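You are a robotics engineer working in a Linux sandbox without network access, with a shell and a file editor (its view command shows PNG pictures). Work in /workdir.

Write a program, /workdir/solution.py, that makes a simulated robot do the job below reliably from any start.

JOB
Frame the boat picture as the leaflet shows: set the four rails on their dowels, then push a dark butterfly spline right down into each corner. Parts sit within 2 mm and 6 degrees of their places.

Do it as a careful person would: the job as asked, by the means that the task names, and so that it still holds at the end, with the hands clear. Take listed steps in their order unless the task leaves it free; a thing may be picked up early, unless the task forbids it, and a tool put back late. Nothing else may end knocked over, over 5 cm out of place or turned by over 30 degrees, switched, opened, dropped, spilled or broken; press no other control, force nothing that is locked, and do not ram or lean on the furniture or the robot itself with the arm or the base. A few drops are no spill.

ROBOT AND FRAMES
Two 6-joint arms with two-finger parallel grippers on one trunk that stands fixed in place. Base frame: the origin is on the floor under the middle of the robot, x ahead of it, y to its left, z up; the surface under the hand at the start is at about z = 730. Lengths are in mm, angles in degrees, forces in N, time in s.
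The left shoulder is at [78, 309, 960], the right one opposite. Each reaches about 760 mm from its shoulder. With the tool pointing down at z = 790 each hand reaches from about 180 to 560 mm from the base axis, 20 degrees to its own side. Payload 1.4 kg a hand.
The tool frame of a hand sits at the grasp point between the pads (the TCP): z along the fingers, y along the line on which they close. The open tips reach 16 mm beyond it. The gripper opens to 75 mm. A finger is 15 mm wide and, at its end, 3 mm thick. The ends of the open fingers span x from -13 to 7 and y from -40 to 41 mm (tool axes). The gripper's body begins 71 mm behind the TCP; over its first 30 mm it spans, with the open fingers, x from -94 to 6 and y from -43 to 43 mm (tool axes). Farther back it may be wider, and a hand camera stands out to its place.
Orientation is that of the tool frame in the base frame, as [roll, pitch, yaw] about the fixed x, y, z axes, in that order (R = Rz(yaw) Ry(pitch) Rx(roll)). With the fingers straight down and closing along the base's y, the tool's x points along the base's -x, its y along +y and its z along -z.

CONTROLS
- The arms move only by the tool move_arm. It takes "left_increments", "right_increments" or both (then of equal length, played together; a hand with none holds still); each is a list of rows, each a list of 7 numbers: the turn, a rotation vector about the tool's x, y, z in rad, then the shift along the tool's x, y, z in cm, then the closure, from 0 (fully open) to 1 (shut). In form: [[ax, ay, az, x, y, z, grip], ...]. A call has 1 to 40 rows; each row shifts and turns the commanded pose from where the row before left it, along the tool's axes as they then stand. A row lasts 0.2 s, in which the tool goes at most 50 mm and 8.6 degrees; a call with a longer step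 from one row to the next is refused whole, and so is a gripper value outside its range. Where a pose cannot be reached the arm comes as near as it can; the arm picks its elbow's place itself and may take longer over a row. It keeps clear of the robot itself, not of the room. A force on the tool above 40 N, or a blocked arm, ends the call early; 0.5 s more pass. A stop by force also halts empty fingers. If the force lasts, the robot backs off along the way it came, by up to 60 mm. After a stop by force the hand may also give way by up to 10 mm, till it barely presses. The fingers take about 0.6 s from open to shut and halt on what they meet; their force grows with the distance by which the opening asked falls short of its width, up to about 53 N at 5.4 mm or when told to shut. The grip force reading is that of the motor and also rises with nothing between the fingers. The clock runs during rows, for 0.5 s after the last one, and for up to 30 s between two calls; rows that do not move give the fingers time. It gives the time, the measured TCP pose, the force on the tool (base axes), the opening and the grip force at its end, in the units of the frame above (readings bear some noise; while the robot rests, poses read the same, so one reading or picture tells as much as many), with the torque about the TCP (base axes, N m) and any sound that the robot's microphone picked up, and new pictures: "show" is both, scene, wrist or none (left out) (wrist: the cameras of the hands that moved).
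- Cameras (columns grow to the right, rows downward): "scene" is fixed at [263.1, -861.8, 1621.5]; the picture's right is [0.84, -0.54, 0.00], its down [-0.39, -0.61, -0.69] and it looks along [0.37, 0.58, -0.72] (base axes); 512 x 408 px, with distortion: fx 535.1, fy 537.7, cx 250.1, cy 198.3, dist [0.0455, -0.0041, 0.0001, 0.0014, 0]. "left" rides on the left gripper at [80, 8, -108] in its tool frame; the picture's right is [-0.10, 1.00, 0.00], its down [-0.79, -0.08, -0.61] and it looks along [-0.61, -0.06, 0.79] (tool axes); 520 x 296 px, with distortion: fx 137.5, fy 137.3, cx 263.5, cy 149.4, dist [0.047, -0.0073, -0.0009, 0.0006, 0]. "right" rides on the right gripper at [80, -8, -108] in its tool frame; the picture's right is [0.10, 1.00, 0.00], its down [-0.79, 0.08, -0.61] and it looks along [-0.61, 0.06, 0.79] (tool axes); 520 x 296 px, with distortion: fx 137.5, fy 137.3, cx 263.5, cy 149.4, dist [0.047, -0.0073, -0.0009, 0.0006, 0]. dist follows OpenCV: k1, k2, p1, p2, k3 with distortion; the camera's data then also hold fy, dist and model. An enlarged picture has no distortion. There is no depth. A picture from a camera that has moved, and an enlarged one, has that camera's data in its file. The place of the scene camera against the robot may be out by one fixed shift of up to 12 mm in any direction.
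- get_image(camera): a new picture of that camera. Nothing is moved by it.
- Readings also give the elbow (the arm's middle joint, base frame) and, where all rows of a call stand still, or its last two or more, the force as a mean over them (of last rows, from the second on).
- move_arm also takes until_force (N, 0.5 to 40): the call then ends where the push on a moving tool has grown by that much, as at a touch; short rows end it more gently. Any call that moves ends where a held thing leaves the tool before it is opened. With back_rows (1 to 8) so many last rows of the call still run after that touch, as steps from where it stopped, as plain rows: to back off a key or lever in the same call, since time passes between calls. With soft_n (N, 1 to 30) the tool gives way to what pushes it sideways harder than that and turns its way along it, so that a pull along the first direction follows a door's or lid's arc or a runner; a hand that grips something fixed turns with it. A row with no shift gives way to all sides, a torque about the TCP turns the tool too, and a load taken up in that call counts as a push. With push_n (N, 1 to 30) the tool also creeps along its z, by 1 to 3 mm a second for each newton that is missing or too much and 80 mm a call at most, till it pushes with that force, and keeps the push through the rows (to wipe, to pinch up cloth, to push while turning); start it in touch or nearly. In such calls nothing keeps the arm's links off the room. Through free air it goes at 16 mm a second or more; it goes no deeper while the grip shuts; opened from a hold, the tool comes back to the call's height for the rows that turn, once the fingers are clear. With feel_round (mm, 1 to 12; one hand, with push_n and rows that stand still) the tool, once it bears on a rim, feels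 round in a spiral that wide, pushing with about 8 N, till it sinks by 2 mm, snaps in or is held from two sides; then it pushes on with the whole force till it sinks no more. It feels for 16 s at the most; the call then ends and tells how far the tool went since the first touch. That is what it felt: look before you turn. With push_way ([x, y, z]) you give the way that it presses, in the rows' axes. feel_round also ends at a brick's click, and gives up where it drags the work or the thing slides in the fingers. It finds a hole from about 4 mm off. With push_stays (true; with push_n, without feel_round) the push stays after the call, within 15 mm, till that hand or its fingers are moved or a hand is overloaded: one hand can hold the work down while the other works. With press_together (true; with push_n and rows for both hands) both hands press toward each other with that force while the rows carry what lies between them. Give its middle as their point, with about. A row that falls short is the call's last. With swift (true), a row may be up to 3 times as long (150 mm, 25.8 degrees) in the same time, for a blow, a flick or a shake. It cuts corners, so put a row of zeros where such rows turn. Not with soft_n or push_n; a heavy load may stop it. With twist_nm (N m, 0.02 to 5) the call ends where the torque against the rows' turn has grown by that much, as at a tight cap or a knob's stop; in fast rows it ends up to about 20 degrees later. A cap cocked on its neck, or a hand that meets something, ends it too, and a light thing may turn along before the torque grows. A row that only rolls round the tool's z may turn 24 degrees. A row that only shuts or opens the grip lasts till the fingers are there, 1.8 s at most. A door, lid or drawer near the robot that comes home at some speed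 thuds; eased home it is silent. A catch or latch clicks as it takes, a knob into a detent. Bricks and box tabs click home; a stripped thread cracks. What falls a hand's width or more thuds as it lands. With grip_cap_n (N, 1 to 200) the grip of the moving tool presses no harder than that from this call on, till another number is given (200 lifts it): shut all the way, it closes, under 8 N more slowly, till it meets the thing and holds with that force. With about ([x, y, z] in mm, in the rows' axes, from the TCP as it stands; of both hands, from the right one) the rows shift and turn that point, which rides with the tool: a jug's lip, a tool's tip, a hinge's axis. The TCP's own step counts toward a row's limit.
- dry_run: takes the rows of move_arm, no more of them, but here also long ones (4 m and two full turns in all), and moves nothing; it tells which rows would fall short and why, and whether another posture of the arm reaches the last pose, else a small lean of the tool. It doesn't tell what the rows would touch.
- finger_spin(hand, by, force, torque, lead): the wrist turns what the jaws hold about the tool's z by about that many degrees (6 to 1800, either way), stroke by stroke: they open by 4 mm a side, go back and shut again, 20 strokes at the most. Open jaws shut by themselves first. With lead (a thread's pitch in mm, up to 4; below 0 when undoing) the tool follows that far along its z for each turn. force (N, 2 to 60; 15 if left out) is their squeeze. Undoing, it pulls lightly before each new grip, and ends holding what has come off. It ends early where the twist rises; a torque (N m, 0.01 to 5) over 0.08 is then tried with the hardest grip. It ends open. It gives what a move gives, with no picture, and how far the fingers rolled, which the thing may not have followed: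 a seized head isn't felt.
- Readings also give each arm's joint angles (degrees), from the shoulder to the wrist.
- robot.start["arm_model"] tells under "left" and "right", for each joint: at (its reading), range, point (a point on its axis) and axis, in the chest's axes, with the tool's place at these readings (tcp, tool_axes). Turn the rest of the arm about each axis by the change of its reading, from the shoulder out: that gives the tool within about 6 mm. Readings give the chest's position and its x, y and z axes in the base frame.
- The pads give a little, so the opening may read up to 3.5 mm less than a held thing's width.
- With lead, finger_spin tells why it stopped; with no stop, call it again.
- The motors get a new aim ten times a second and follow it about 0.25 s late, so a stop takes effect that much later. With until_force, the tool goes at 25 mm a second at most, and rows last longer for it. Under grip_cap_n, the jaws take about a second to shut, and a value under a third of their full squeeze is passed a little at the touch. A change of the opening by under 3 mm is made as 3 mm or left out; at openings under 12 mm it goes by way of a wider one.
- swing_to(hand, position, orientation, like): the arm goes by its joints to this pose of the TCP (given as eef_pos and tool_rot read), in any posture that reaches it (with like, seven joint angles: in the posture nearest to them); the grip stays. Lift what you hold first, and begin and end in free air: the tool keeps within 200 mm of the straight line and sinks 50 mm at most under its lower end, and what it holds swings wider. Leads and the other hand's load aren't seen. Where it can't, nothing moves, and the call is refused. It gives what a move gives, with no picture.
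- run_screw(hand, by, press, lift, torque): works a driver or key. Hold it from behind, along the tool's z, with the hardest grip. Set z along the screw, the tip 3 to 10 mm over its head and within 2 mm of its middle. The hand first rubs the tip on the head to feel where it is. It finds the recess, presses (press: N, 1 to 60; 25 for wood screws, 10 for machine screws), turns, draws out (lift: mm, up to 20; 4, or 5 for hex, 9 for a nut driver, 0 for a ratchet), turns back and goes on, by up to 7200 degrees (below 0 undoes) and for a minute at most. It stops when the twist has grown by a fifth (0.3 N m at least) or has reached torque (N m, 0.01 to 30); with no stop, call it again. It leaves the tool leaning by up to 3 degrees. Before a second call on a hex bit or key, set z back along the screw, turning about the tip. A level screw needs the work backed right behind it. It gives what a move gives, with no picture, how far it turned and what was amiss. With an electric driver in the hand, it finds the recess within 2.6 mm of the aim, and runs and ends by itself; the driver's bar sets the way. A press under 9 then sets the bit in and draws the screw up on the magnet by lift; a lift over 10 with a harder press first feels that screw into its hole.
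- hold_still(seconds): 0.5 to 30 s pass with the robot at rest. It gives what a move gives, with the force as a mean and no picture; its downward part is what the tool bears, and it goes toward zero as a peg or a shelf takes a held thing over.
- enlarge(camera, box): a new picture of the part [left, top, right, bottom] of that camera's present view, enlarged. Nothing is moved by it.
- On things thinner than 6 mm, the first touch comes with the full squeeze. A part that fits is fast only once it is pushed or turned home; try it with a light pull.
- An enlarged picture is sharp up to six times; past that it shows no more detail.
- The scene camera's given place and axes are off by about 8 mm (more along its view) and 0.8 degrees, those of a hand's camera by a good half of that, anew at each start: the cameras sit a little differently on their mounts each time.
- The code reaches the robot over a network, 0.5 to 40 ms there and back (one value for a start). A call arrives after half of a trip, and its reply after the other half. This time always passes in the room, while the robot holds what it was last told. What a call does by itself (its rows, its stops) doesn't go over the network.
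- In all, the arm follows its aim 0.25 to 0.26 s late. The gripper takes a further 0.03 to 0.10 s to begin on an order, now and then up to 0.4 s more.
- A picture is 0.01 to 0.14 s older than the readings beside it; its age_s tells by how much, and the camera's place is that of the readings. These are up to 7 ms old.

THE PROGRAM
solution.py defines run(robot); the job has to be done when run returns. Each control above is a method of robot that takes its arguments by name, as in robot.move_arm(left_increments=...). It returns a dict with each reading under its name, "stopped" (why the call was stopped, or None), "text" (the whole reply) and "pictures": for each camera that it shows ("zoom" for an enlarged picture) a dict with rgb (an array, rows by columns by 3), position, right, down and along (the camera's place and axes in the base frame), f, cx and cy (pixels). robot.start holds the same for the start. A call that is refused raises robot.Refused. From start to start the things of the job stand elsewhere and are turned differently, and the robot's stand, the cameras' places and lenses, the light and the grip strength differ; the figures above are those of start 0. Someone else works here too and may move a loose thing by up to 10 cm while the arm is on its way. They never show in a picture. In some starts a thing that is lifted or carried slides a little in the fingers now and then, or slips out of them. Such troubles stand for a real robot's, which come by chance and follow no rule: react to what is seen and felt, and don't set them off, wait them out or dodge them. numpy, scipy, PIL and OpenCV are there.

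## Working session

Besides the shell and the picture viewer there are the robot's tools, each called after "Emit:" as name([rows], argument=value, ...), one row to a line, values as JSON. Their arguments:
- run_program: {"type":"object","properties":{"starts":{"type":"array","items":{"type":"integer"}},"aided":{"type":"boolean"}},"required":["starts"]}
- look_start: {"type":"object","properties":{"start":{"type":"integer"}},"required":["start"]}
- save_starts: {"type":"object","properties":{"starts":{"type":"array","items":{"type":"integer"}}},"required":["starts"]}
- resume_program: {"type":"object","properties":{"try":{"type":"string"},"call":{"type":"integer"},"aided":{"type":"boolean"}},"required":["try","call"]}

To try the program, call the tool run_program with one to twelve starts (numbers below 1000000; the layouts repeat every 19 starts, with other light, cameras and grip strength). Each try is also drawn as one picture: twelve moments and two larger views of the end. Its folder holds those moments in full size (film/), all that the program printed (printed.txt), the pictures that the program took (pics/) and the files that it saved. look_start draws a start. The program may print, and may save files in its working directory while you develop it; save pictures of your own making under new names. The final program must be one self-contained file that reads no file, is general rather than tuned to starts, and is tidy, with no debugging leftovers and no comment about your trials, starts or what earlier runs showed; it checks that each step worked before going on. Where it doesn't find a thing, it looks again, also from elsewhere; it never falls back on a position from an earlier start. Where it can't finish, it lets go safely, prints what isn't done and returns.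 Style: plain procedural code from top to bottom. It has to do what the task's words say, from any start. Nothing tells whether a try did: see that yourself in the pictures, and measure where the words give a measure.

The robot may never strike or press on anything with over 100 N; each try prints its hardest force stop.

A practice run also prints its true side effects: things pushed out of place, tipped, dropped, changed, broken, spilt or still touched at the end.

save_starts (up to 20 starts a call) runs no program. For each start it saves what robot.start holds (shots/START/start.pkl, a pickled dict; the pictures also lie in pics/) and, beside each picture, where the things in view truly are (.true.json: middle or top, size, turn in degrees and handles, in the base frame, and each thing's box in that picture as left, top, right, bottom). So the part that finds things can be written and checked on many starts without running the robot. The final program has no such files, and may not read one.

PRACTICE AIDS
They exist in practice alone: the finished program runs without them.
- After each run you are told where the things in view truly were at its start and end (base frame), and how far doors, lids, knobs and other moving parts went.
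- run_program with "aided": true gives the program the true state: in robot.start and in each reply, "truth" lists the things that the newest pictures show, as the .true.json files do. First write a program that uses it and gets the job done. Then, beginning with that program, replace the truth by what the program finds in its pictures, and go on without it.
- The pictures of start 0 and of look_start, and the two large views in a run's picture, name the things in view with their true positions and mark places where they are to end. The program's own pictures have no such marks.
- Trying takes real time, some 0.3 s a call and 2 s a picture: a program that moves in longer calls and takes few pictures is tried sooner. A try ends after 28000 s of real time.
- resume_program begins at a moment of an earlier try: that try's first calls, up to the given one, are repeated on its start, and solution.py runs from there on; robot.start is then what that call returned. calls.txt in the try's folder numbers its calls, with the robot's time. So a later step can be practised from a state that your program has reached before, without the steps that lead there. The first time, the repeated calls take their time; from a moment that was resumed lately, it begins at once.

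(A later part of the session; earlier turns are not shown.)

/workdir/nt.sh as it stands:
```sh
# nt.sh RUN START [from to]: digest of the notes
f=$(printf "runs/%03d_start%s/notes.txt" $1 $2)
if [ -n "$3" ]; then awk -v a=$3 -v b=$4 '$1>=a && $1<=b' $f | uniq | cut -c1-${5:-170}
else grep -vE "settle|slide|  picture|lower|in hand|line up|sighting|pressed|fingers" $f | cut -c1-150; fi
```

```bash
cd /workdir && grep "inspect spline 2" runs/038_start344/notes.txt; sh nt.sh 38 340 498 841 | grep -E "line up|lower|put in|HALT|STOP" | cut -c1-150
```

```text
653 inspect spline 2 0.91 157 [0.35, 0.52, 0.58] [-0.1, 0.2, 0.6, 0.8, -0.2, 0.1] 25.57
670 inspect spline 2 0.88 140 [0.39, -0.4, -0.14] [0.2, 0.1, -0.3, 0.1, -0.8, 0.0] 29.55
724 inspect spline 2 0.83 158 [0.16, 0.19, 0.25] [-0.0, 0.0, 0.2, -0.3, -0.2, 0.6] 29.27
510 put in short 1
517    line up 0.61 33.3 [-0.3, -0.3, 33.4, -0.5, 0.1, -0.3]
520    line up 1.79 24.2 [-1.0, -1.4, 24.2, -0.5, 0.1, 0.1]
523    line up 0.9 22.75 [0.3, 0.8, 22.8, -0.2, 0.0, 0.2]
526    line up 4.81 15.76 [-3.3, -3.3, 16.0, -0.6, 0.3, 0.2]
530    line up 0.48 27.53 [0.4, 0.1, 27.7, 0.2, -0.2, 0.2]
533    line up 2.19 26.42 [1.5, 1.4, 26.6, 0.4, -0.3, 0.2]
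536    line up 0.99 22.72 [0.8, 0.5, 22.7, 0.0, -0.0, 0.1]
539    line up 2.54 19.7 [-1.3, -2.0, 19.9, -0.4, 0.3, 0.2]
542    line up 1.99 19.97 [-1.0, -1.5, 20.1, -0.4, 0.3, 0.2]
545    line up 1.11 16.34 [-0.7, -0.7, 16.4, 0.1, 0.2, 0.2]
548    line up 1.06 15.07 [-0.6, -0.7, 15.1, 0.1, 0.1, 0.3]
552    line up 0.3 24.14 [0.2, 0.1, 24.2, 0.3, -0.2, 0.2]
555    line up 3.16 26.44 [2.2, 2.1, 26.6, 0.4, -0.3, -0.1]
558    line up 1.73 23.36 [-0.8, -1.4, 23.5, -0.3, 0.3, -0.1]
561    line up 2.1 22.43 [-1.1, -1.6, 22.6, -0.4, 0.3, -0.1]
564    line up 0.87 18.35 [-0.3, -0.7, 18.4, -0.0, 0.1, -0.2]
565    lower [0.1, -1.0, 13.1, -0.0, 0.1, -0.3] [2.0, 0.1, -6.1] [-2.6, 1.1, 6.4]
566    lower [-0.7, -0.5, 8.6, -0.1, 0.1, -0.4] [1.5, -0.7, -6.8] [-4.9, 2.7, 6.0]
567 put in short 1
574    line up 4.24 33.43 [3.7, 1.3, 34.8, 0.1, -2.4, 0.1]
577    line up 2.13 25.53 [1.3, 1.5, 25.9, 0.1, -0.6, -0.1]
580    line up 2.04 23.56 [0.8, 1.9, 23.7, 0.0, -0.3, -0.0]
583    line up 3.93 19.07 [-2.1, -3.1, 19.3, -0.5, 0.4, -0.1]
586    line up 2.11 19.98 [1.8, 1.1, 20.1, -0.1, -0.2, -0.0]
589    line up 2.54 16.08 [-1.3, -2.1, 16.3, -0.6, 0.4, -0.0]
592    line up 2.98 15.07 [-1.8, -2.4, 15.1, -0.0, -0.1, -0.0]
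596    line up 0.75 23.98 [0.6, 0.2, 24.3, 0.6, -0.6, 0.1]
599    line up 3.28 26.15 [1.9, 2.5, 26.4, 0.8, -0.5, 0.0]
602    line up 0.89 21.83 [0.4, 0.7, 21.9, 0.2, 0.1, 0.1]
605    line up 0.35 22.14 [0.0, 0.3, 22.2, 0.1, 0.2, 0.1]
608    line up 0.77 19.91 [-0.6, -0.4, 20.1, -0.1, 0.4, 0.1]
609    lower [-2.0, -1.9, 13.8, -0.5, 0.8, 0.1] [-0.5, 0.9, -6.8] [0.7, -0.9, 6.6]
610 put in short 1
617    line up 2.6 35.34 [-1.9, -1.7, 35.4, -0.2, 0.1, 0.1]
620    line up 6.13 20.7 [-4.3, -4.3, 21.0, -0.4, 0.4, 0.0]
623    line up 2.8 21.39 [1.7, 2.1, 21.5, 0.6, -0.3, 0.1]
626    line up 0.59 19.43 [0.3, 0.4, 19.5, 0.4, -0.1, 0.1]
627    lower [-0.6, -0.9, 13.2, 0.2, 0.1, 0.1] [1.2, -0.8, -3.1] [4.1, -3.5, 1.9]
628    lower [-2.2, -0.2, 11.9, 0.5, 0.3, 0.2] [0.7, -2.4, -7.0] [5.6, -5.7, 8.8]
658 put in short 1
665    line up 3.96 32.78 [0.3, -3.8, 32.9, -0.6, 0.3, -0.1]
668    line up 6.53 19.3 [-2.7, -5.8, 19.5, -0.7, 0.3, 0.0]
671    line up 1.37 22.99 [1.3, -0.1, 23.2, 0.3, -0.4, 0.1]
674    line up 1.23 21.67 [0.2, 1.0, 21.9, 0.1, -0.4, 0.4]
677    line up 4.72 19.81 [1.7, 4.2, 19.8, 0.3, -0.0, 0.3]
680    line up 3.22 14.68 [-2.9, -1.0, 15.0, -0.3, 0.5, 0.4]
684    line up 1.72 25.88 [-1.4, 0.7, 26.0, 0.1, 0.2, 0.4]
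687    line up 4.26 20.28 [-3.6, -2.0, 20.6, -0.2, 0.5, 0.3]
690    line up 2.8 24.41 [0.3, 2.5, 24.5, 0.4, -0.2, 0.3]
693    line up 1.71 23.23 [1.0, 1.4, 23.3, 0.3, -0.1, -0.0]
696    line up 0.77 20.83 [0.5, 0.6, 20.9, 0.0, 0.0, -0.0]
697    lower [-1.2, -0.7, 13.4, -0.1, 0.2, -0.0] [1.3, -1.4, -5.5] [3.1, -3.2, 5.2]
698    lower [-1.3, -0.4, 12.0, -0.1, 0.4, -0.0] [1.0, -1.5, -9.5] [-5.9, 4.0, 8.7]
699 put in short 1
706    line up 1.66 31.38 [-0.3, -1.5, 31.6, -0.2, 0.3, -0.1]
709    line up 0.85 28.9 [0.8, -0.1, 28.9, 0.0, 0.0, -0.1]
712    line up 1.09 24.44 [1.0, -0.5, 24.5, 0.0, -0.1, -0.1]
715    line up 0.6 22.66 [0.5, -0.2, 22.8, 0.2, -0.2, 0.0]
718    line up 0.68 20.54 [0.7, -0.1, 20.6, 0.2, -0.1, -0.0]
719    lower [-0.0, -1.1, 13.5, 0.1, -0.2, -0.0] [0.3, -0.4, -6.7] [-3.3, 2.4, 5.4]
720 put in short 1
727    line up 0.7 34.99 [-0.4, -0.5, 35.0, -0.4, -0.1, 0.1]
730    line up 0.9 26.31 [-0.6, -0.6, 26.4, -0.2, -0.1, 0.2]
733    line up 0.99 23.55 [-0.1, -1.0, 23.6, -0.1, 0.1, 0.0]
736    line up 0.68 21.9 [0.3, -0.6, 21.9, -0.1, 0.0, -0.0]
739    line up 0.62 20.7 [0.5, -0.3, 20.7, -0.1, 0.0, -0.0]
740    lower [-0.0, -0.6, 13.5, -0.1, 0.1, 0.1] [1.9, 1.1, -5.8] [-5.5, 4.8, 5.1]
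741    lower [-0.7, -0.6, 12.3, -0.1, 0.3, 0.1] [2.0, 0.4, -10.0] [0.1, 0.9, 10.8]
742 put in short 1
749    line up 3.2 33.01 [2.8, 1.0, 34.0, -0.3, -1.7, -0.1]
752    line up 2.28 28.12 [-0.8, -2.1, 28.3, -0.2, -0.4, -0.1]
755    line up 2.3 21.92 [2.0, 1.0, 22.0, -0.0, -0.1, -0.0]
758    line up 1.5 21.31 [1.5, 0.2, 21.4, -0.1, -0.1, -0.1]
761    line up 4.24 16.19 [-2.5, -3.3, 16.5, -0.7, 0.5, -0.0]
764    line up 1.56 15.72 [-0.8, -1.2, 15.8, -0.2, 0.2, 0.0]
768    line up 1.55 25.01 [1.1, 1.0, 25.2, 0.5, -0.4, 0.0]
771    line up 2.47 22.42 [-1.5, -2.0, 22.5, -0.1, -0.1, 0.0]
774    line up 2.51 24.01 [1.8, 1.6, 24.3, 0.6, -0.5, 0.0]
777    line up 3.53 21.92 [2.5, 2.4, 22.1, 0.3, -0.4, 0.0]
780    line up 0.45 19.43 [-0.0, -0.4, 19.5, -0.3, 0.2, 0.0]
781    lower [-2.5, -2.7, 13.6, -0.6, 0.8, -0.0] [2.1, 0.3, -5.4] [3.7, -2.9, 6.7]
782    lower [-4.0, -2.3, 12.2, -0.2, 1.3, 0.1] [1.9, -1.1, -9.6] [4.3, -4.3, 13.4]
783 put in short 1
790    line up 3.22 34.45 [3.0, 0.6, 35.1, 0.8, -1.1, 0.1]
793    line up 2.24 25.21 [2.1, -0.4, 25.5, 0.3, -0.5, 0.0]
796    line up 1.86 21.29 [1.5, -1.0, 21.4, 0.0, -0.1, 0.0]
799    line up 4.34 18.28 [-1.4, -4.1, 18.5, -0.2, 0.3, -0.0]
802    line up 1.33 19.74 [1.3, -0.1, 19.8, 0.1, -0.2, 0.2]
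805    line up 2.89 17.4 [-2.0, -2.0, 17.7, 0.1, 0.5, 0.2]
808    line up 1.38 17.28 [-1.4, 0.1, 17.3, -0.1, -0.1, 0.3]
811    line up 1.85 16.4 [-1.8, -0.2, 16.4, -0.6, -0.1, 0.3]
814    line up 2.72 14.24 [-2.5, -1.0, 14.3, -0.1, 0.1, 0.2]
818    line up 2.35 25.77 [0.2, 2.3, 26.0, 0.3, -0.4, -0.0]
821    line up 1.72 23.25 [0.3, 1.6, 23.4, 0.1, -0.2, -0.1]
824    line up 3.74 20.33 [-2.8, -2.2, 20.6, -0.6, 0.5, -0.2]
827    line up 1.34 19.69 [-1.1, -0.6, 19.7, -0.1, 0.1, -0.1]
830    line up 1.09 19.53 [-0.9, -0.5, 19.6, -0.1, 0.1, -0.1]
833    line up 0.63 18.32 [0.6, 0.1, 18.3, 0.0, 0.0, -0.2]
834    lower [-0.3, 0.0, 11.7, 0.0, 0.3, -0.2] [0.7, 0.4, -4.4] [-7.2, 5.8, 5.1]
835    lower [-0.5, 0.1, 9.1, 0.0, 0.4, -0.2] [0.7, 0.3, -5.5] [-7.6, 6.1, 5.9]
836    lower [-1.9, 0.2, 5.7, 0.3, 0.9, -0.2] [0.7, -0.9, -11.7] [-5.3, 3.5, 14.2]
```

```bash
cd /workdir && sh nt.sh 38 343 351 482 | grep -E "line up|lower|put in|HALT|STOP" | cut -c1-150; for d in runs/038_* runs/034_* runs/02[6-8]_*; do echo -n "$(basename $d):$(grep -c 'put in' $d/notes.txt) "; done
```

```text
351 put in long 1
358    line up 1.3 30.82 [0.7, 1.0, 31.1, 0.5, -0.3, 0.0]
361    line up 0.75 24.99 [0.0, 0.7, 25.2, -0.3, 0.2, 0.1]
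364    line up 5.06 16.78 [-3.2, -3.7, 17.4, -0.8, 0.7, -0.1]
367    line up 2.23 17.99 [-1.7, -1.2, 18.4, -0.8, 0.5, 0.1]
370    line up 1.19 14.97 [-1.0, -0.5, 15.0, -0.1, -0.0, 0.1]
374    line up 1.69 23.68 [-1.4, -0.9, 23.7, -0.1, -0.0, 0.1]
377    line up 0.8 24.82 [-0.2, 0.6, 25.0, 0.2, -0.2, 0.2]
380    line up 1.01 23.3 [-0.6, 0.6, 23.4, 0.3, -0.2, 0.2]
383    line up 2.15 23.61 [0.6, 1.9, 23.9, 0.6, -0.4, 0.2]
386    line up 3.37 20.95 [1.4, 2.9, 21.2, 0.4, -0.3, 0.1]
389    line up 1.36 19.59 [0.1, 1.3, 19.7, -0.1, 0.1, 0.1]
392    line up 1.29 19.5 [0.1, 1.2, 19.6, -0.1, 0.1, 0.1]
395    line up 3.43 14.46 [-2.7, -2.1, 14.8, -0.2, -0.4, 0.0]
399    line up 0.79 27.64 [0.2, 0.7, 28.2, -0.0, -0.6, 0.0]
402    line up 1.82 23.12 [1.1, -1.1, 23.2, -0.3, -0.1, -0.3]
405    line up 1.92 23.02 [1.1, -1.2, 23.0, -0.5, -0.0, -0.3]
408    line up 5.69 15.29 [-2.4, -4.8, 15.7, -0.6, 0.5, -0.3]
412    line up 2.19 27.9 [2.0, 0.5, 28.1, 0.3, -0.2, -0.4]
413 put in long 1
420    line up 1.66 34.99 [1.3, 0.7, 35.3, 0.7, -0.4, -0.3]
423    line up 0.73 25.44 [-0.2, 0.6, 25.6, 0.3, -0.2, -0.1]
426    line up 1.74 24.06 [0.0, 1.7, 24.3, 0.2, -0.3, -0.0]
429    line up 3.1 20.07 [1.3, 2.8, 20.1, 0.0, -0.1, -0.0]
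432    line up 3.47 15.19 [-2.8, -1.9, 15.6, -0.5, 0.4, 0.0]
436    line up 3.67 22.5 [-2.9, -2.0, 23.0, -0.5, 0.5, 0.2]
439    line up 1.52 21.15 [-1.4, -0.5, 21.3, -0.3, 0.2, 0.2]
442    line up 0.96 19.48 [-0.7, -0.4, 19.6, -0.2, 0.1, 0.2]
445    line up 0.6 19.59 [-0.1, -0.3, 19.6, -0.1, 0.0, 0.3]
446    lower [0.2, 1.6, 13.1, 0.2, -0.3, 0.4] [0.9, -1.7, -0.9] [1.8, -1.3, 1.8]
447    lower [0.6, 0.9, 12.2, 0.3, -0.3, 0.3] [1.5, -1.2, -5.1] [5.2, -3.7, 9.3]
448 put in long 1
455    line up 2.29 32.13 [-0.4, -2.2, 32.4, -0.6, 0.3, -0.0]
458    line up 2.02 24.72 [-0.2, -1.9, 25.1, -0.8, 0.5, -0.0]
461    line up 2.62 15.43 [-0.8, -2.4, 15.6, -0.1, 0.2, 0.0]
465    line up 2.07 24.36 [-0.4, -2.0, 24.6, -0.6, 0.3, 0.0]
468    line up 1.94 26.99 [1.8, 0.6, 27.1, 0.3, -0.1, 0.0]
471    line up 1.56 24.12 [1.2, 0.8, 24.3, 0.3, -0.2, 0.2]
474    line up 0.73 21.25 [-0.1, -0.6, 21.3, 0.0, 0.1, 0.1]
475    lower [0.4, -0.2, 12.5, 0.2, 0.1, 0.0] [2.7, -0.2, -0.8] [-4.7, 3.3, 1.1]
476    lower [-0.1, 0.1, 9.0, 0.2, 0.1, 0.1] [2.6, -0.6, -1.9] [-1.0, 0.0, 3.2]
477    lower [-0.3, -0.0, 0.3, 0.2, 0.1, 0.1] [2.7, -0.7, -2.7] [0.7, 0.3, 4.2]
038_start334:9 038_start335:11 038_start336:9 038_start337:9 038_start338:8 038_start339:12 038_start340:16 038_start341:9 038_start342:12 038_start343:11 038_start344:9 038_start345:11 034_start109:8 034_start136:12 034_start14:9 034_start15:8 034_start300:11 034_start318:10 034_start33:9 034_start57:11 026_start112: 026_start113: 026_start114: 026_start115: 026_start116: 026_start117: 026_start118: 026_start119: 026_start120: 026_start121: 026_start122: 026_start123: 027_start124: 027_start125: 027_start126: 027_start127: 027_start128: 027_start129: 027_start130: 027_start131: 027_start132: 027_start133: 027_start134: 027_start135: 028_start136: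 028_start137: 028_start138: 028_start139: 028_start140: 028_start141: 028_start142: 028_start143: 028_start144: 028_start145: 028_start146: 028_start147: grep: runs/026_start112/notes.txt: No such file or directory
grep: runs/026_start113/notes.txt: No such file or directory
grep: runs/026_start114/notes.txt: No such file or directory
grep: runs/026_start115/notes.txt: No such file or directory
grep: runs/026_start116/notes.txt: No such file or directory
grep: runs/026_start117/notes.txt: No such file or directory
grep: runs/026_start118/notes.txt: No such file or directory
grep: runs/026_start119/notes.txt: No such file or directory
grep: runs/026_start120/notes.txt: No such file or directory
grep: runs/026_start121/notes.txt: No such file or directory
grep: runs/026_start122/notes.txt: No such file or directory
grep: runs/026_start123/notes.txt: No such file or directory
grep: runs/027_start124/notes.txt: No such file or directory
grep: runs/027_start125/notes.txt: No such file or directory
grep: runs/027_start126/notes.txt: No such file or directory
grep: runs/027_start127/notes.txt: No such file or directory
grep: runs/027_start128/notes.txt: No such file or directory
grep: runs/027_start129/notes.txt: No such file or directory
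grep: runs/027_start130/notes.txt: No such file or directory
grep: runs/027_start131/notes.txt: No such file or directory
grep: runs/027_start132/notes.txt: No such file or directory
grep: runs/027_start133/notes.txt: No such file or directory
grep: runs/027_start134/notes.txt: No such file or directory
grep: runs/027_start135/notes.txt: No such file or directory
grep: runs/028_start136/notes.txt: No such file or directory
grep: runs/028_start137/notes.txt: No such file or directory
grep: runs/028_start138/notes.txt: No such file or directory
grep: runs/028_start139/notes.txt: No such file or directory
grep: runs/028_start140/notes.txt: No such file or directory
grep: runs/028_start141/notes.txt: No such file or directory
grep: runs/028_start142/notes.txt: No such file or directory
grep: runs/028_start143/notes.txt: No such file or directory
grep: runs/028_start144/notes.txt: No such file or directory
grep: runs/028_start145/notes.txt: No such file or directory
grep: runs/028_start146/notes.txt: No such file or directory
grep: runs/028_start147/notes.txt: No such file or directory
```

Emit:
run_program(starts=[346,347,348,349,350,351,352,353,354,355,356,357])

```text
start 346: the program ran to its end; ended at 876 s after 758 calls; force stops 0; side effects: none; picture: runs/039_start346/film.png
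truly, at the start (base frame, mm): boat picture middle [611.0, 88.0, 744.0], turned 10.0 degrees; long rail middle [628.0, 380.0, 746.0], turned -90.0 degrees; short rail middle [519.0, 384.0, 746.0], turned -93.0 degrees; butterfly spline middle [478.0, 400.0, 751.0], turned -80.0 degrees; butterfly spline middle [382.0, 316.0, 742.0], turned -53.0 degrees; long rail middle [625.0, -233.0, 746.0], turned 95.0 degrees; short rail middle [550.0, -230.0, 746.0], turned 98.0 degrees; butterfly spline middle [355.0, -117.0, 742.0], turned -74.0 degrees; butterfly spline middle [477.0, -265.0, 751.0], turned 0.0 degrees; left rail board middle [548.0, 380.0, 734.0], turned -90.0 degrees; right rail board middle [546.0, -240.0, 734.0], turned -85.0 degrees
truly, at the end (base frame, mm): boat picture middle [382.0, 49.0, 744.0], turned 95.0 degrees; long rail middle [459.0, 56.0, 751.0], turned 95.0 degrees; short rail middle [374.0, 145.0, 751.0], turned -175.0 degrees; butterfly spline middle [448.0, 148.0, 756.0], turned -40.0 degrees; butterfly spline middle [301.0, 136.0, 756.0], turned -130.0 degrees; long rail middle [306.0, 42.0, 751.0], turned -85.0 degrees; short rail middle [390.0, -47.0, 751.0], turned 5.0 degrees; butterfly spline middle [316.0, -50.0, 756.0], turned -40.0 degrees; butterfly spline middle [464.0, -36.0, 756.0], turned 50.0 degrees; left rail board middle [548.0, 380.0, 734.0], turned -90.0 degrees; right rail board middle [545.0, -240.0, 734.0], turned -85.0 degrees
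The picture is framed.
calls 759 cpu 42 t 875.8

start 347: the program ran to its end; ended at 825 s after 747 calls; force stops 0; side effects: none; picture: runs/039_start347/film.png
truly, at the start (base frame, mm): boat picture middle [516.0, 19.0, 744.0], turned -90.0 degrees; long rail middle [646.0, 333.0, 746.0], turned 59.0 degrees; short rail middle [488.0, 391.0, 746.0], turned -173.0 degrees; butterfly spline middle [437.0, 295.0, 751.0], turned -23.0 degrees; butterfly spline middle [416.0, 203.0, 751.0], turned 46.0 degrees; long rail middle [604.0, -277.0, 746.0], turned 90.0 degrees; short rail middle [529.0, -267.0, 746.0], turned 93.0 degrees; butterfly spline middle [424.0, -181.0, 751.0], turned 69.0 degrees; butterfly spline middle [454.0, -297.0, 751.0], turned -5.0 degrees; left rail board middle [523.0, 297.0, 734.0], turned -96.0 degrees; right rail board middle [524.0, -277.0, 734.0], turned -90.0 degrees
truly, at the end (base frame, mm): boat picture middle [388.0, -17.0, 744.0], turned -110.0 degrees; long rail middle [316.0, 9.0, 751.0], turned -110.0 degrees; short rail middle [422.0, 73.0, 751.0], turned 160.0 degrees; butterfly spline middle [351.0, 96.0, 756.0], turned -155.0 degrees; butterfly spline middle [490.0, 44.0, 756.0], turned 115.0 degrees; long rail middle [461.0, -44.0, 751.0], turned 70.0 degrees; short rail middle [356.0, -108.0, 751.0], turned -20.0 degrees; butterfly spline middle [287.0, -79.0, 756.0], turned 117.0 degrees; butterfly spline middle [426.0, -131.0, 756.0], turned 25.0 degrees; left rail board middle [523.0, 297.0, 734.0], turned -96.0 degrees; right rail board middle [524.0, -277.0, 734.0], turned -90.0 degrees
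The picture is framed.
calls 748 cpu 36 t 825.5

start 348: the program ran to its end; ended at 867 s after 767 calls; force stops 0; side effects: none; picture: runs/039_start348/film.png
truly, at the start (base frame, mm): boat picture middle [579.0, 69.0, 744.0], turned 80.0 degrees; long rail middle [597.0, 433.0, 746.0], turned -1.0 degrees; short rail middle [493.0, 290.0, 746.0], turned -33.0 degrees; butterfly spline middle [463.0, 388.0, 751.0], turned -79.0 degrees; butterfly spline middle [388.0, 238.0, 742.0], turned -92.0 degrees; long rail middle [629.0, -258.0, 746.0], turned 78.0 degrees; short rail middle [544.0, -257.0, 746.0], turned 77.0 degrees; butterfly spline middle [457.0, -143.0, 751.0], turned -170.0 degrees; butterfly spline middle [464.0, -266.0, 751.0], turned -21.0 degrees; right rail board middle [537.0, -265.0, 734.0], turned -106.0 degrees; left rail board middle [534.0, 370.0, 734.0], turned -89.0 degrees
truly, at the end (base frame, mm): boat picture middle [359.0, 42.0, 744.0], turned 96.0 degrees; long rail middle [435.0, 50.0, 751.0], turned 96.0 degrees; short rail middle [348.0, 137.0, 751.0], turned -174.0 degrees; butterfly spline middle [422.0, 142.0, 756.0], turned -39.0 degrees; butterfly spline middle [275.0, 126.0, 756.0], turned -129.0 degrees; long rail middle [282.0, 33.0, 751.0], turned -84.0 degrees; short rail middle [370.0, -54.0, 751.0], turned 7.0 degrees; butterfly spline middle [295.0, -59.0, 756.0], turned -38.0 degrees; butterfly spline middle [443.0, -42.0, 756.0], turned -129.0 degrees; left rail board middle [534.0, 370.0, 734.0], turned -89.0 degrees; right rail board middle [537.0, -265.0, 734.0], turned -106.0 degrees
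The picture is framed.
calls 768 cpu 36 t 867.2

start 349: the program ran to its end; ended at 964 s after 802 calls; force stops 0; side effects: none; picture: runs/039_start349/film.png
truly, at the start (base frame, mm): boat picture middle [501.0, 116.0, 744.0], turned -165.0 degrees; long rail middle [603.0, 444.0, 746.0], turned 82.0 degrees; short rail middle [534.0, 393.0, 746.0], turned -77.0 degrees; butterfly spline middle [455.0, 410.0, 751.0], turned -70.0 degrees; butterfly spline middle [455.0, 315.0, 751.0], turned -141.0 degrees; long rail middle [628.0, -190.0, 746.0], turned 90.0 degrees; short rail middle [558.0, -202.0, 746.0], turned -82.0 degrees; butterfly spline middle [409.0, -91.0, 736.0], turned -93.0 degrees; butterfly spline middle [479.0, -185.0, 751.0], turned 179.0 degrees; left rail board middle [527.0, 402.0, 734.0], turned -80.0 degrees; right rail board middle [548.0, -190.0, 734.0], turned -90.0 degrees
truly, at the end (base frame, mm): boat picture middle [382.0, 39.0, 744.0], turned -176.0 degrees; long rail middle [376.0, 116.0, 751.0], turned -176.0 degrees; short rail middle [478.0, 46.0, 751.0], turned 95.0 degrees; butterfly spline middle [469.0, 119.0, 756.0], turned -41.0 degrees; butterfly spline middle [283.0, 106.0, 756.0], turned -130.0 degrees; long rail middle [388.0, -38.0, 751.0], turned 4.0 degrees; short rail middle [286.0, 31.0, 751.0], turned -86.0 degrees; butterfly spline middle [481.0, -28.0, 756.0], turned -131.0 degrees; butterfly spline middle [295.0, -42.0, 756.0], turned -38.0 degrees; left rail board middle [527.0, 402.0, 734.0], turned -80.0 degrees; right rail board middle [548.0, -190.0, 734.0], turned -90.0 degrees
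The picture is framed.
calls 803 cpu 43 t 963.8

start 350: the program ran to its end; ended at 835 s after 732 calls; force stops 0; side effects: none; picture: runs/039_start350/film.png
truly, at the start (base frame, mm): boat picture middle [622.0, 4.0, 744.0], turned -38.0 degrees; long rail middle [615.0, 299.0, 746.0], turned -103.0 degrees; short rail middle [532.0, 329.0, 746.0], turned 89.0 degrees; butterfly spline middle [473.0, 353.0, 751.0], turned -93.0 degrees; butterfly spline middle [423.0, 255.0, 751.0], turned 4.0 degrees; long rail middle [602.0, -362.0, 746.0], turned 60.0 degrees; short rail middle [512.0, -288.0, 746.0], turned 90.0 degrees; butterfly spline middle [425.0, -251.0, 751.0], turned -146.0 degrees; butterfly spline middle [431.0, -351.0, 751.0], turned -111.0 degrees; right rail board middle [507.0, -298.0, 734.0], turned -93.0 degrees; left rail board middle [537.0, 317.0, 734.0], turned -103.0 degrees
truly, at the end (base frame, mm): boat picture middle [387.0, 43.0, 744.0], turned -80.0 degrees; long rail middle [463.0, 57.0, 751.0], turned 100.0 degrees; short rail middle [371.0, 138.0, 751.0], turned -170.0 degrees; butterfly spline middle [444.0, 148.0, 756.0], turned -35.0 degrees; butterfly spline middle [298.0, 123.0, 756.0], turned 55.0 degrees; long rail middle [311.0, 31.0, 751.0], turned -80.0 degrees; short rail middle [403.0, -51.0, 751.0], turned 10.0 degrees; butterfly spline middle [329.0, -60.0, 756.0], turned -35.0 degrees; butterfly spline middle [476.0, -35.0, 756.0], turned -125.0 degrees; left rail board middle [537.0, 317.0, 734.0], turned -103.0 degrees; right rail board middle [507.0, -298.0, 734.0], turned -93.0 degrees
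The picture is framed.
calls 733 cpu 33 t 834.5

start 351: the program ran to its end; ended at 921 s after 819 calls; force stops 0; side effects: none; picture: runs/039_start351/film.png
truly, at the start (base frame, mm): boat picture middle [610.0, 62.0, 744.0], turned -5.0 degrees; long rail middle [620.0, 342.0, 746.0], turned -84.0 degrees; short rail middle [547.0, 325.0, 746.0], turned -81.0 degrees; butterfly spline middle [473.0, 328.0, 751.0], turned -26.0 degrees; butterfly spline middle [412.0, 205.0, 736.0], turned -92.0 degrees; long rail middle [611.0, -311.0, 746.0], turned -79.0 degrees; short rail middle [506.0, -314.0, 746.0], turned 98.0 degrees; butterfly spline middle [429.0, -147.0, 751.0], turned -142.0 degrees; butterfly spline middle [445.0, -300.0, 751.0], turned -21.0 degrees; right rail board middle [521.0, -263.0, 734.0], turned -92.0 degrees; left rail board middle [541.0, 334.0, 734.0], turned -84.0 degrees
truly, at the end (base frame, mm): boat picture middle [379.0, 16.0, 744.0], turned 9.0 degrees; long rail middle [367.0, 92.0, 751.0], turned -172.0 degrees; short rail middle [474.0, 30.0, 751.0], turned 99.0 degrees; butterfly spline middle [276.0, 76.0, 756.0], turned -126.0 degrees; butterfly spline middle [460.0, 102.0, 756.0], turned -36.0 degrees; long rail middle [391.0, -60.0, 751.0], turned 8.0 degrees; short rail middle [284.0, 2.0, 751.0], turned -81.0 degrees; butterfly spline middle [298.0, -71.0, 756.0], turned 144.0 degrees; butterfly spline middle [482.0, -44.0, 756.0], turned -127.0 degrees; left rail board middle [541.0, 334.0, 734.0], turned -84.0 degrees; right rail board middle [521.0, -263.0, 734.0], turned -92.0 degrees
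The picture is framed.
calls 820 cpu 40 t 920.9

start 352: the program ran to its end; ended at 860 s after 754 calls; force stops 0; side effects: none; picture: runs/039_start352/film.png
truly, at the start (base frame, mm): boat picture middle [533.0, 29.0, 744.0], turned 154.0 degrees; long rail middle [669.0, 407.0, 746.0], turned 51.0 degrees; short rail middle [554.0, 322.0, 746.0], turned -86.0 degrees; butterfly spline middle [460.0, 413.0, 751.0], turned 161.0 degrees; butterfly spline middle [472.0, 286.0, 751.0], turned -36.0 degrees; long rail middle [655.0, -287.0, 746.0], turned -70.0 degrees; short rail middle [547.0, -247.0, 746.0], turned 93.0 degrees; butterfly spline middle [412.0, -140.0, 741.0], turned 84.0 degrees; butterfly spline middle [472.0, -277.0, 751.0], turned -5.0 degrees; left rail board middle [548.0, 332.0, 734.0], turned -89.0 degrees; right rail board middle [542.0, -257.0, 734.0], turned -90.0 degrees
truly, at the end (base frame, mm): boat picture middle [376.0, 38.0, 744.0], turned -169.0 degrees; long rail middle [362.0, 114.0, 751.0], turned -170.0 degrees; short rail middle [471.0, 56.0, 751.0], turned 101.0 degrees; butterfly spline middle [455.0, 128.0, 756.0], turned 146.0 degrees; butterfly spline middle [272.0, 94.0, 756.0], turned -124.0 degrees; long rail middle [391.0, -38.0, 751.0], turned 10.0 degrees; short rail middle [282.0, 20.0, 751.0], turned -79.0 degrees; butterfly spline middle [482.0, -18.0, 756.0], turned 56.0 degrees; butterfly spline middle [299.0, -52.0, 756.0], turned -33.0 degrees; left rail board middle [548.0, 332.0, 734.0], turned -89.0 degrees; right rail board middle [542.0, -257.0, 734.0], turned -90.0 degrees
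The picture is framed.
calls 755 cpu 35 t 859.7

start 353: the program ran to its end; ended at 895 s after 743 calls; force stops 0; side effects: none; picture: runs/039_start353/film.png
truly, at the start (base frame, mm): boat picture middle [630.0, 65.0, 744.0], turned 17.0 degrees; long rail middle [668.0, 417.0, 745.0], turned -64.0 degrees; short rail middle [535.0, 384.0, 746.0], turned -96.0 degrees; butterfly spline middle [464.0, 464.0, 751.0], turned 63.0 degrees; butterfly spline middle [445.0, 296.0, 751.0], turned 15.0 degrees; long rail middle [615.0, -239.0, 746.0], turned 77.0 degrees; short rail middle [531.0, -260.0, 746.0], turned 71.0 degrees; butterfly spline middle [416.0, -68.0, 741.0], turned -111.0 degrees; butterfly spline middle [464.0, -226.0, 751.0], turned -18.0 degrees; right rail board middle [537.0, -222.0, 734.0], turned -103.0 degrees; left rail board middle [531.0, 394.0, 734.0], turned -99.0 degrees
truly, at the end (base frame, mm): boat picture middle [385.0, 41.0, 744.0], turned 57.0 degrees; long rail middle [320.0, 83.0, 751.0], turned -123.0 degrees; short rail middle [438.0, 122.0, 751.0], turned 147.0 degrees; butterfly spline middle [374.0, 160.0, 756.0], turned 12.0 degrees; butterfly spline middle [498.0, 78.0, 756.0], turned 102.0 degrees; long rail middle [450.0, -1.0, 751.0], turned 57.0 degrees; short rail middle [333.0, -40.0, 751.0], turned -33.0 degrees; butterfly spline middle [397.0, -78.0, 756.0], turned 12.0 degrees; butterfly spline middle [272.0, 4.0, 756.0], turned -76.0 degrees; left rail board middle [531.0, 394.0, 734.0], turned -99.0 degrees; right rail board middle [536.0, -224.0, 734.0], turned -102.0 degrees
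The picture is framed.
calls 744 cpu 39 t 895.1

start 354: the program ran to its end; ended at 1088 s after 985 calls; force stops 0; side effects: none; picture: runs/039_start354/film.png
truly, at the start (base frame, mm): boat picture middle [612.0, -2.0, 744.0], turned -161.0 degrees; long rail middle [656.0, 335.0, 746.0], turned -90.0 degrees; short rail middle [581.0, 325.0, 746.0], turned -87.0 degrees; butterfly spline middle [511.0, 411.0, 751.0], turned -176.0 degrees; butterfly spline middle [467.0, 297.0, 751.0], turned 81.0 degrees; long rail middle [656.0, -277.0, 746.0], turned 89.0 degrees; short rail middle [575.0, -236.0, 746.0], turned 101.0 degrees; butterfly spline middle [382.0, -103.0, 742.0], turned 34.0 degrees; butterfly spline middle [410.0, -297.0, 742.0], turned -13.0 degrees; right rail board middle [576.0, -276.0, 734.0], turned -91.0 degrees; left rail board middle [576.0, 335.0, 734.0], turned -90.0 degrees
truly, at the end (base frame, mm): boat picture middle [376.0, -6.0, 744.0], turned 172.0 degrees; long rail middle [388.0, 70.0, 751.0], turned 172.0 degrees; short rail middle [281.0, 8.0, 751.0], turned -99.0 degrees; butterfly spline middle [295.0, 81.0, 756.0], turned -144.0 degrees; butterfly spline middle [480.0, 54.0, 756.0], turned -53.0 degrees; long rail middle [365.0, -82.0, 751.0], turned -8.0 degrees; short rail middle [472.0, -19.0, 751.0], turned 82.0 degrees; butterfly spline middle [458.0, -92.0, 756.0], turned 37.0 degrees; butterfly spline middle [273.0, -66.0, 756.0], turned -54.0 degrees; left rail board middle [576.0, 335.0, 734.0], turned -90.0 degrees; right rail board middle [575.0, -278.0, 734.0], turned -90.0 degrees
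The picture is framed.
calls 986 cpu 50 t 1088.4

start 355: the program ran to its end; ended at 797 s after 690 calls; force stops 0; side effects: none; picture: runs/039_start355/film.png
truly, at the start (base frame, mm): boat picture middle [563.0, 27.0, 744.0], turned 10.0 degrees; long rail middle [663.0, 367.0, 745.0], turned -23.0 degrees; short rail middle [538.0, 322.0, 746.0], turned -76.0 degrees; butterfly spline middle [428.0, 327.0, 751.0], turned -164.0 degrees; butterfly spline middle [455.0, 194.0, 751.0], turned -49.0 degrees; long rail middle [617.0, -268.0, 746.0], turned 77.0 degrees; short rail middle [546.0, -241.0, 746.0], turned 80.0 degrees; butterfly spline middle [460.0, -133.0, 751.0], turned 9.0 degrees; butterfly spline middle [466.0, -254.0, 751.0], turned -18.0 degrees; right rail board middle [539.0, -250.0, 734.0], turned -103.0 degrees; left rail board middle [532.0, 331.0, 734.0], turned -79.0 degrees
truly, at the end (base frame, mm): boat picture middle [379.0, 39.0, 744.0], turned 7.0 degrees; long rail middle [370.0, 116.0, 751.0], turned -174.0 degrees; short rail middle [475.0, 50.0, 751.0], turned 97.0 degrees; butterfly spline middle [278.0, 102.0, 756.0], turned -129.0 degrees; butterfly spline middle [463.0, 123.0, 756.0], turned -38.0 degrees; long rail middle [389.0, -38.0, 751.0], turned 6.0 degrees; short rail middle [284.0, 28.0, 751.0], turned -84.0 degrees; butterfly spline middle [295.0, -45.0, 756.0], turned 143.0 degrees; butterfly spline middle [481.0, -24.0, 756.0], turned 51.0 degrees; left rail board middle [532.0, 331.0, 734.0], turned -79.0 degrees; right rail board middle [538.0, -250.0, 734.0], turned -103.0 degrees
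The picture is framed.
calls 691 cpu 34 t 797.1

start 356: the program ran to its end; ended at 901 s after 755 calls; force stops 0; side effects: none; picture: runs/039_start356/film.png
truly, at the start (base frame, mm): boat picture middle [623.0, 67.0, 744.0], turned -163.0 degrees; long rail middle [659.0, 377.0, 746.0], turned -82.0 degrees; short rail middle [549.0, 347.0, 746.0], turned -93.0 degrees; butterfly spline middle [477.0, 337.0, 751.0], turned 140.0 degrees; butterfly spline middle [446.0, 250.0, 751.0], turned -98.0 degrees; long rail middle [625.0, -296.0, 746.0], turned 119.0 degrees; short rail middle [525.0, -248.0, 746.0], turned 93.0 degrees; butterfly spline middle [427.0, -180.0, 751.0], turned 97.0 degrees; butterfly spline middle [450.0, -278.0, 751.0], turned -5.0 degrees; left rail board middle [545.0, 358.0, 734.0], turned -96.0 degrees; right rail board middle [520.0, -258.0, 734.0], turned -90.0 degrees
truly, at the end (base frame, mm): boat picture middle [383.0, 43.0, 744.0], turned -84.0 degrees; long rail middle [460.0, 51.0, 751.0], turned 96.0 degrees; short rail middle [373.0, 139.0, 751.0], turned -174.0 degrees; butterfly spline middle [447.0, 143.0, 756.0], turned 141.0 degrees; butterfly spline middle [299.0, 129.0, 756.0], turned -129.0 degrees; long rail middle [306.0, 36.0, 751.0], turned -84.0 degrees; short rail middle [392.0, -52.0, 751.0], turned 6.0 degrees; butterfly spline middle [318.0, -57.0, 756.0], turned 141.0 degrees; butterfly spline middle [466.0, -42.0, 756.0], turned -131.0 degrees; left rail board middle [543.0, 358.0, 734.0], turned -96.0 degrees; right rail board middle [520.0, -258.0, 734.0], turned -90.0 degrees
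The picture is framed.
calls 756 cpu 38 t 900.9

start 357: the program ran to its end; ended at 877 s after 784 calls; force stops 0; side effects: none; picture: runs/039_start357/film.png
truly, at the start (base frame, mm): boat picture middle [634.0, -48.0, 744.0], turned 35.0 degrees; long rail middle [641.0, 323.0, 746.0], turned -69.0 degrees; short rail middle [575.0, 287.0, 746.0], turned -66.0 degrees; butterfly spline middle [467.0, 367.0, 751.0], turned -121.0 degrees; butterfly spline middle [477.0, 227.0, 751.0], turned 51.0 degrees; long rail middle [642.0, -378.0, 746.0], turned 81.0 degrees; short rail middle [570.0, -356.0, 746.0], turned 84.0 degrees; butterfly spline middle [417.0, -200.0, 742.0], turned 175.0 degrees; butterfly spline middle [345.0, -322.0, 742.0], turned -104.0 degrees; left rail board middle [566.0, 294.0, 734.0], turned -69.0 degrees; right rail board middle [563.0, -365.0, 734.0], turned -99.0 degrees
truly, at the end (base frame, mm): boat picture middle [382.0, 29.0, 744.0], turned 98.0 degrees; long rail middle [458.0, 39.0, 751.0], turned 98.0 degrees; short rail middle [369.0, 124.0, 751.0], turned -173.0 degrees; butterfly spline middle [443.0, 131.0, 756.0], turned -38.0 degrees; butterfly spline middle [296.0, 112.0, 756.0], turned 53.0 degrees; long rail middle [306.0, 19.0, 751.0], turned -83.0 degrees; short rail middle [394.0, -66.0, 751.0], turned 7.0 degrees; butterfly spline middle [320.0, -73.0, 756.0], turned 143.0 degrees; butterfly spline middle [467.0, -53.0, 756.0], turned -128.0 degrees; right rail board middle [563.0, -365.0, 734.0], turned -99.0 degrees; left rail board middle [566.0, 294.0, 734.0], turned -69.0 degrees
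The picture is framed.
calls 785 cpu 40 t 877.0
```

```bash
cd /workdir && cp ver/037.py ver/039.py; grep -E "HALTED|STOPPED|GONE|LOST" runs/038_*/notes.txt runs/039_*/notes.txt | cut -c6-170; for d in runs/038_* runs/039_*; do echo -n "$(basename $d | cut -c10-):tows=$(grep -c ' tow ' $d/notes.txt),picks=$(grep -c ' pick ' $d/notes.txt) "; done; echo; cp sol.py solution.py; cp sol.py ver/040.py; rm -rf ver/src040; cp -r src ver/src040; grep -nE "note\(|#dev|pickle|open\(|start ?[0-9]|trial|TODO" solution.py; python -c "import ast,solution;print('ok')"; python lint.py | tail -3; diff ver/035.py solution.py
```

```text
038_start334/notes.txt:329 GONE long [617.1, -242.8, 744.2]
038_start343/notes.txt:107 GONE spline [429.8, -154.9, 750.8]
038_start343/notes.txt:652 GONE short [509.1, -255.7, 745.9]
038_start343/notes.txt:803 GONE spline [454.4, -166.2, 750.8]
038_start343/notes.txt:836 GONE spline [436.0, -317.8, 752.9]
038_start345/notes.txt:546 STOPPED stopped in row 7 (right hand): the held thing left the tool; the commanded pose is now the measured one
038_start345/notes.txt:546 HALTED []
038_start345/notes.txt:548 LOST [549.3, -174.4, 801.9]
039_start346/notes.txt:211 GONE long [628.7, 380.2, 745.6]
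334:tows=5,picks=11 335:tows=4,picks=11 336:tows=2,picks=10 337:tows=3,picks=10 338:tows=4,picks=10 339:tows=3,picks=13 340:tows=5,picks=11 341:tows=5,picks=11 342:tows=5,picks=11 343:tows=7,picks=13 344:tows=6,picks=10 345:tows=4,picks=13 346:tows=4,picks=9 347:tows=1,picks=11 348:tows=2,picks=11 349:tows=4,picks=12 350:tows=3,picks=9 351:tows=3,picks=11 352:tows=2,picks=11 353:tows=5,picks=11 354:tows=4,picks=12 355:tows=2,picks=10 356:tows=4,picks=11 357:tows=3,picks=10 
ok
attrs never read {None}
lines 2011 longest 120 over 120: 0
[]
550c550
< MAT, MAT_TOP = (82, 63.2), 2.2
---
> MAT, MAT_FOOT, MAT_TOP = (82, 63.2), 1.0, 2.2
570a571,577
> def mat_edges(eye):
>     """The outline of the yellow mat, which runs along its foot where its side shows."""
>     samples = MAT_EDGES.copy()
>     samples[np.cross(samples[:, 3:6], eye - samples[:, :3])[:, 2] < 0, 2] = MAT_FOOT
>     return samples
> 
> 
573,574c580,581
<     samples = [MAT_EDGES] if coarse else [MAT_EDGES, BASE_EDGES, KEY_EDGES, *(dowel_edges(c, eye) for c in DOWELS)]
<     samples, tops = np.vstack(samples), []
---
>     details = [] if coarse else [BASE_EDGES, KEY_EDGES, *(dowel_edges(centre, eye) for centre in DOWELS)]
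>     samples, tops = np.vstack([mat_edges(eye), *details]), []
812c819,821
<     best = W.picture is not None and fit_picture([view], W.picture, 10, lean)
---
>     offsets = np.vstack([(0, 0, 0), *(sign * np.diag((10, 10, 6)) for sign in (1, -1) if not anywhere)])
>     best = W.picture is not None and first_good(
>         (fit_picture([view], shifted(W.picture, offset), 10, lean) for offset in offsets), 0.8)
1497c1506
<     picture's frame, the handle's place there and its width."""
---
>     picture's frame, the handle's place there and its width. After misses, the hand's turn is varied."""
1507c1516
<         for pitch, yaw in itertools.product((*range(0, 43, 6), 46), yaws):
---
>         for pitch, yaw in itertools.product((*range(0, 43, 6), 46), np.roll(yaws, -(W.missed_tows // 2))):
1515c1524
<     """The straight pull that brings the picture best within reach."""
---
>     """The straight pull that brings the picture best within reach; after misses, other holds get their chance."""
1534a1544
>         cost += W.dice.uniform(0, 20 * (W.missed_tows // 2))
1576c1586
<     hand, W.tows = plan.hand, W.tows + 1
---
>     hand, W.tows, W.missed_tows = plan.hand, W.tows + 1, W.missed_tows + 1
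1587c1597
<             W.place += 1
---
>             W.place, W.missed_tows = W.place + 1, 0
1727,1728c1737,1738
<         aim = (aimed_pose(hand) - tool_pose(hand))[2, 3]
<         if height() > goal + 1.5 and aim > -6.5 and not lift(hand, max(goal - height(), -10), 2):
---
>         strained = (aimed_pose(hand) - tool_pose(hand))[2, 3] < -6.5 or W.now[hand + "_contact_force"][2] > 27
>         if height() > goal + 1.5 and not strained and not lift(hand, max(goal - height(), -10), 2):
1916c1926,1927
<     W.picture, W.sightings, W.place, W.misfit, W.tows = None, [], 0, 0, 0
---
>     W.picture, W.sightings, W.place, W.misfit = None, [], 0, 0
>     W.tows, W.missed_tows = 0, 0
```

```bash
cd /workdir && sh nt.sh 38 343 483 600 | grep -vE "picture|in hand|line up|lower" | cut -c1-140 | head -70; for d in runs/0[23]*; do s=${d##*start}; [ $((s % 19)) = 1 ] && echo $d $(ls $d | tr '\n' ' '); done
```

```text
486   refit long [0.95, 340, [652.0, -296.6, 744.4], [-2.8, -4.4, 1.3, -0.6, 0.6, 0.9]]
486 rake [652.0, -296.6, 744.4] 21.0 66.79 [-1.0, -0.1, -0.0] 0
490   refit long [0.99, 261, [653.2, -295.8, 742.9], [-0.4, 1.6, -1.3, 0.2, 0.6, 0.1]]
490       settle [1.1, 0.3, 31.2] 0.8 [-1.2, -0.8, 27.6] [-11.1, -0.7, 1.1]
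491       settle [-3.4, 0.0, -1.5] 0.94 [-1.4, -0.6, -1.3] [4.8, 1.3, 0.2]
492       settle [-2.4, -0.8, -2.6] 0.57 [0.4, -0.6, -0.5] [-4.5, -0.6, -0.3]
493       settle [-1.8, -1.1, -3.2] 0.4 [1.7, -0.2, 1.0] [4.4, 2.0, -0.6]
494       settle [0.5, 0.2, -0.7] 0.35 [2.7, 0.3, 2.7] [9.9, 2.2, -1.5]
494       settle [0.5, 0.2, 15.3] 0.35 [2.7, 0.3, 18.7] [9.9, 2.2, -1.5]
495       settle [1.8, 0.7, 6.3] 0.58 [3.5, 0.5, 5.8] [0.4, -0.1, 1.7]
496       settle [2.5, 0.8, 3.0] 0.58 [2.7, 0.2, 1.9] [-8.6, -0.8, 1.9]
497       settle [1.3, 1.6, 1.2] 0.43 [1.4, -0.2, 0.2] [-10.9, -2.4, 1.5]
498       settle [3.3, 0.7, 2.1] 0.71 [0.6, -1.0, -0.4] [-10.4, -2.1, 2.7]
499       settle [2.9, 0.3, 1.9] 0.4 [-1.2, -1.3, -1.6] [-2.2, -0.5, 1.9]
500       slide [-74.2, -9.0, 0.0] 2.56 [5.4, 1.7, -0.5] 0.0
501       slide [-53.2, -5.7, 1.4] 2.58 [9.6, 1.7, -2.0] 0.0
502       slide [-31.9, -4.4, 0.1] 2.75 [9.1, 0.7, -1.8] 0.0
503       slide [-9.7, -0.5, -0.4] 2.71 [6.9, 0.6, -1.4] 0.0
504       slide [-0.6, -0.1, -0.5] 2.62 [7.0, 1.7, -2.3] 0.0
509     rail? long 0.95 261 [624.7, -296.9, 745.0] 0.69
509     rail? short 0.96 256 [487.1, -262.0, 744.9] 1.14
509     rail? long 0.83 309 [486.6, -243.1, 743.7] 4.51
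509 tow right 0 -8.05 55.75 [-19.2, -58.1, 0.0] [-96.0, 33.0, 4.2] 0 [368.03, -21.88, 94.11, -10.13]
512       settle [0.9, -3.0, 26.6] 0.77 [0.2, -2.0, 26.2] [-2.0, -0.9, -0.9]
513       settle [0.1, -1.7, 3.5] 0.39 [-0.0, -0.1, 1.6] [-0.2, -0.6, 2.3]
514       settle [0.8, -0.9, 0.7] 0.26 [-0.0, 0.8, -0.4] [-4.8, -4.2, 1.4]
514       settle [0.8, -0.9, 17.7] 0.26 [-0.0, 0.8, 16.6] [-4.8, -4.2, 1.4]
515       settle [-0.5, -0.6, 3.0] 0.23 [-0.4, 1.5, 0.8] [0.0, -0.6, 2.5]
516       settle [-0.5, -0.9, 0.8] 0.39 [-0.2, 1.8, -0.9] [-2.6, -1.5, 2.4]
517       settle [-0.6, -0.4, -0.1] 0.27 [0.1, 2.3, -1.3] [-1.8, -1.6, 1.6]
518   shut 5.1 6 [-0.5, 0.9, -0.1] [-3.1, -4.7, 1.7]
518       slide [-19.2, -58.1, 0.0] 2.39 [-3.1, -4.7, 1.7] 5.1
519       slide [-19.0, -52.6, 0.7] 2.33 [2.9, 7.2, 5.7] 5.4
520       slide [-17.8, -36.8, 0.5] 4.0 [3.8, 8.7, 3.7] 5.4
521       slide [-7.4, -13.0, 0.4] 3.28 [5.6, 5.7, 3.2] 5.4
522       slide [1.0, 1.8, 0.1] 2.56 [5.5, 6.7, 3.2] 5.4
532   refit long [0.96, 385, [625.1, -297.5, 746.3], [0.8, -0.2, 1.3, -0.1, 0.4, 0.2]]
532 pick right long [625.1, -297.5, 746.3] 8.0 44.0 [-6.5, -0.0, -12.7, -0.0, 0.0, 0.0]
536   refit long [0.98, 295, [624.5, -301.1, 746.5], [2.0, -3.0, 0.2, -0.4, -0.5, -0.6]]
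536       settle [-0.3, 5.8, 26.6] 1.28 [0.6, 3.5, 24.8] [0.0, -0.1, 2.3]
537       settle [-0.3, 1.1, 0.6] 0.9 [3.0, -1.2, 0.8] [-10.3, -0.7, 1.5]
537       settle [-0.3, 1.1, 17.6] 0.9 [3.0, -1.2, 17.8] [-10.3, -0.7, 1.5]
538       settle [2.3, -0.3, 4.5] 0.13 [4.4, -2.6, 2.7] [-5.8, -0.8, 2.2]
539       settle [0.9, 0.1, 0.7] 0.13 [3.2, -2.4, 0.2] [2.6, 0.2, 1.4]
540   shut 26.9 28.0 [0.9, -0.4, 0.3] [0.6, 0.1, 1.8]
548 set down [280.0, -375.0, 737.2] 0.93
548       settle [0.3, -0.9, 32.1] 0.71 [0.0, 0.0, 32.0] [-1.5, 0.2, 1.7]
549       settle [-1.4, 0.1, 2.6] 0.64 [0.4, 0.2, 2.8] [1.3, -0.9, -0.1]
550       settle [-0.1, -0.4, 2.0] 0.3 [1.2, 0.1, 1.4] [-0.7, 0.0, 1.1]
551       settle [0.0, -0.2, 0.5] 0.24 [1.3, 0.3, 0.3] [-1.7, 0.6, 1.1]
551       settle [0.0, -0.2, 9.5] 0.24 [1.3, 0.3, 9.3] [-1.7, 0.6, 1.1]
552       settle [0.6, -0.7, 3.1] 0.32 [1.3, -0.0, 2.4] [-1.3, 0.4, 3.1]
553       settle [0.8, -0.2, 2.7] 0.24 [1.0, 0.4, 0.7] [0.4, 0.7, 10.1]
554       settle [0.8, -0.7, 2.2] 0.33 [0.6, 0.5, -0.7] [-0.8, 0.8, 15.5]
555       settle [0.6, -1.0, 1.8] 0.44 [0.2, 0.9, -1.9] [-0.3, 1.6, 20.2]
561   refit long [0.96, 386, [282.6, -374.8, 738.2], [-2.7, 3.4, -0.8, 2.2, 0.3, -0.0]]
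561 pick right long [282.6, -374.8, 738.2] 0.0 44.0 [-2.4, -0.0, -12.7, -0.0, -0.0, -0.0]
565   refit long [0.95, 261, [282.0, -374.8, 737.5], [0.2, -0.6, -0.7, -0.5, -0.3, 0.0]]
565       settle [-0.8, 2.5, 26.0] 0.78 [0.6, 0.0, 25.7] [-1.6, -0.6, 1.8]
566       settle [1.2, 0.4, 2.4] 0.39 [1.2, -1.5, 1.8] [-0.5, 1.2, 2.1]
567       settle [0.3, 0.3, 0.3] 0.25 [0.6, -1.7, 0.5] [0.7, 0.6, 2.2]
567       settle [0.3, 0.3, 17.3] 0.25 [0.6, -1.7, 17.5] [0.7, 0.6, 2.2]
568       settle [1.6, -0.6, 2.9] 0.24 [0.6, -2.0, 2.3] [0.0, 0.2, 2.4]
569       settle [0.2, 0.4, 0.7] 0.12 [-0.2, -1.6, 0.7] [0.6, -1.0, 1.1]
570   shut 26.9 28.0 [-0.1, 0.4, 0.5] [-2.8, 0.7, 2.5]
573 put in long 0
597 inspect long 0 0.98 270 [0.03, -0.07, -0.01] [0.0, -0.0, -0.0, -0.2, -0.0, 0.0] 27.23
runs/023_start77 calls.txt film film.png log.pkl notes.txt pics printed.txt solution.py
runs/026_start115 calls.txt film film.png pics printed.txt solution.py
runs/027_start134 calls.txt film film.png pics printed.txt solution.py
runs/031_start305 calls.txt film film.png pics printed.txt solution.py
runs/035_start324 calls.txt film film.png pics printed.txt solution.py
runs/038_start343 calls.txt film film.png log.pkl notes.txt pics printed.txt solution.py
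```

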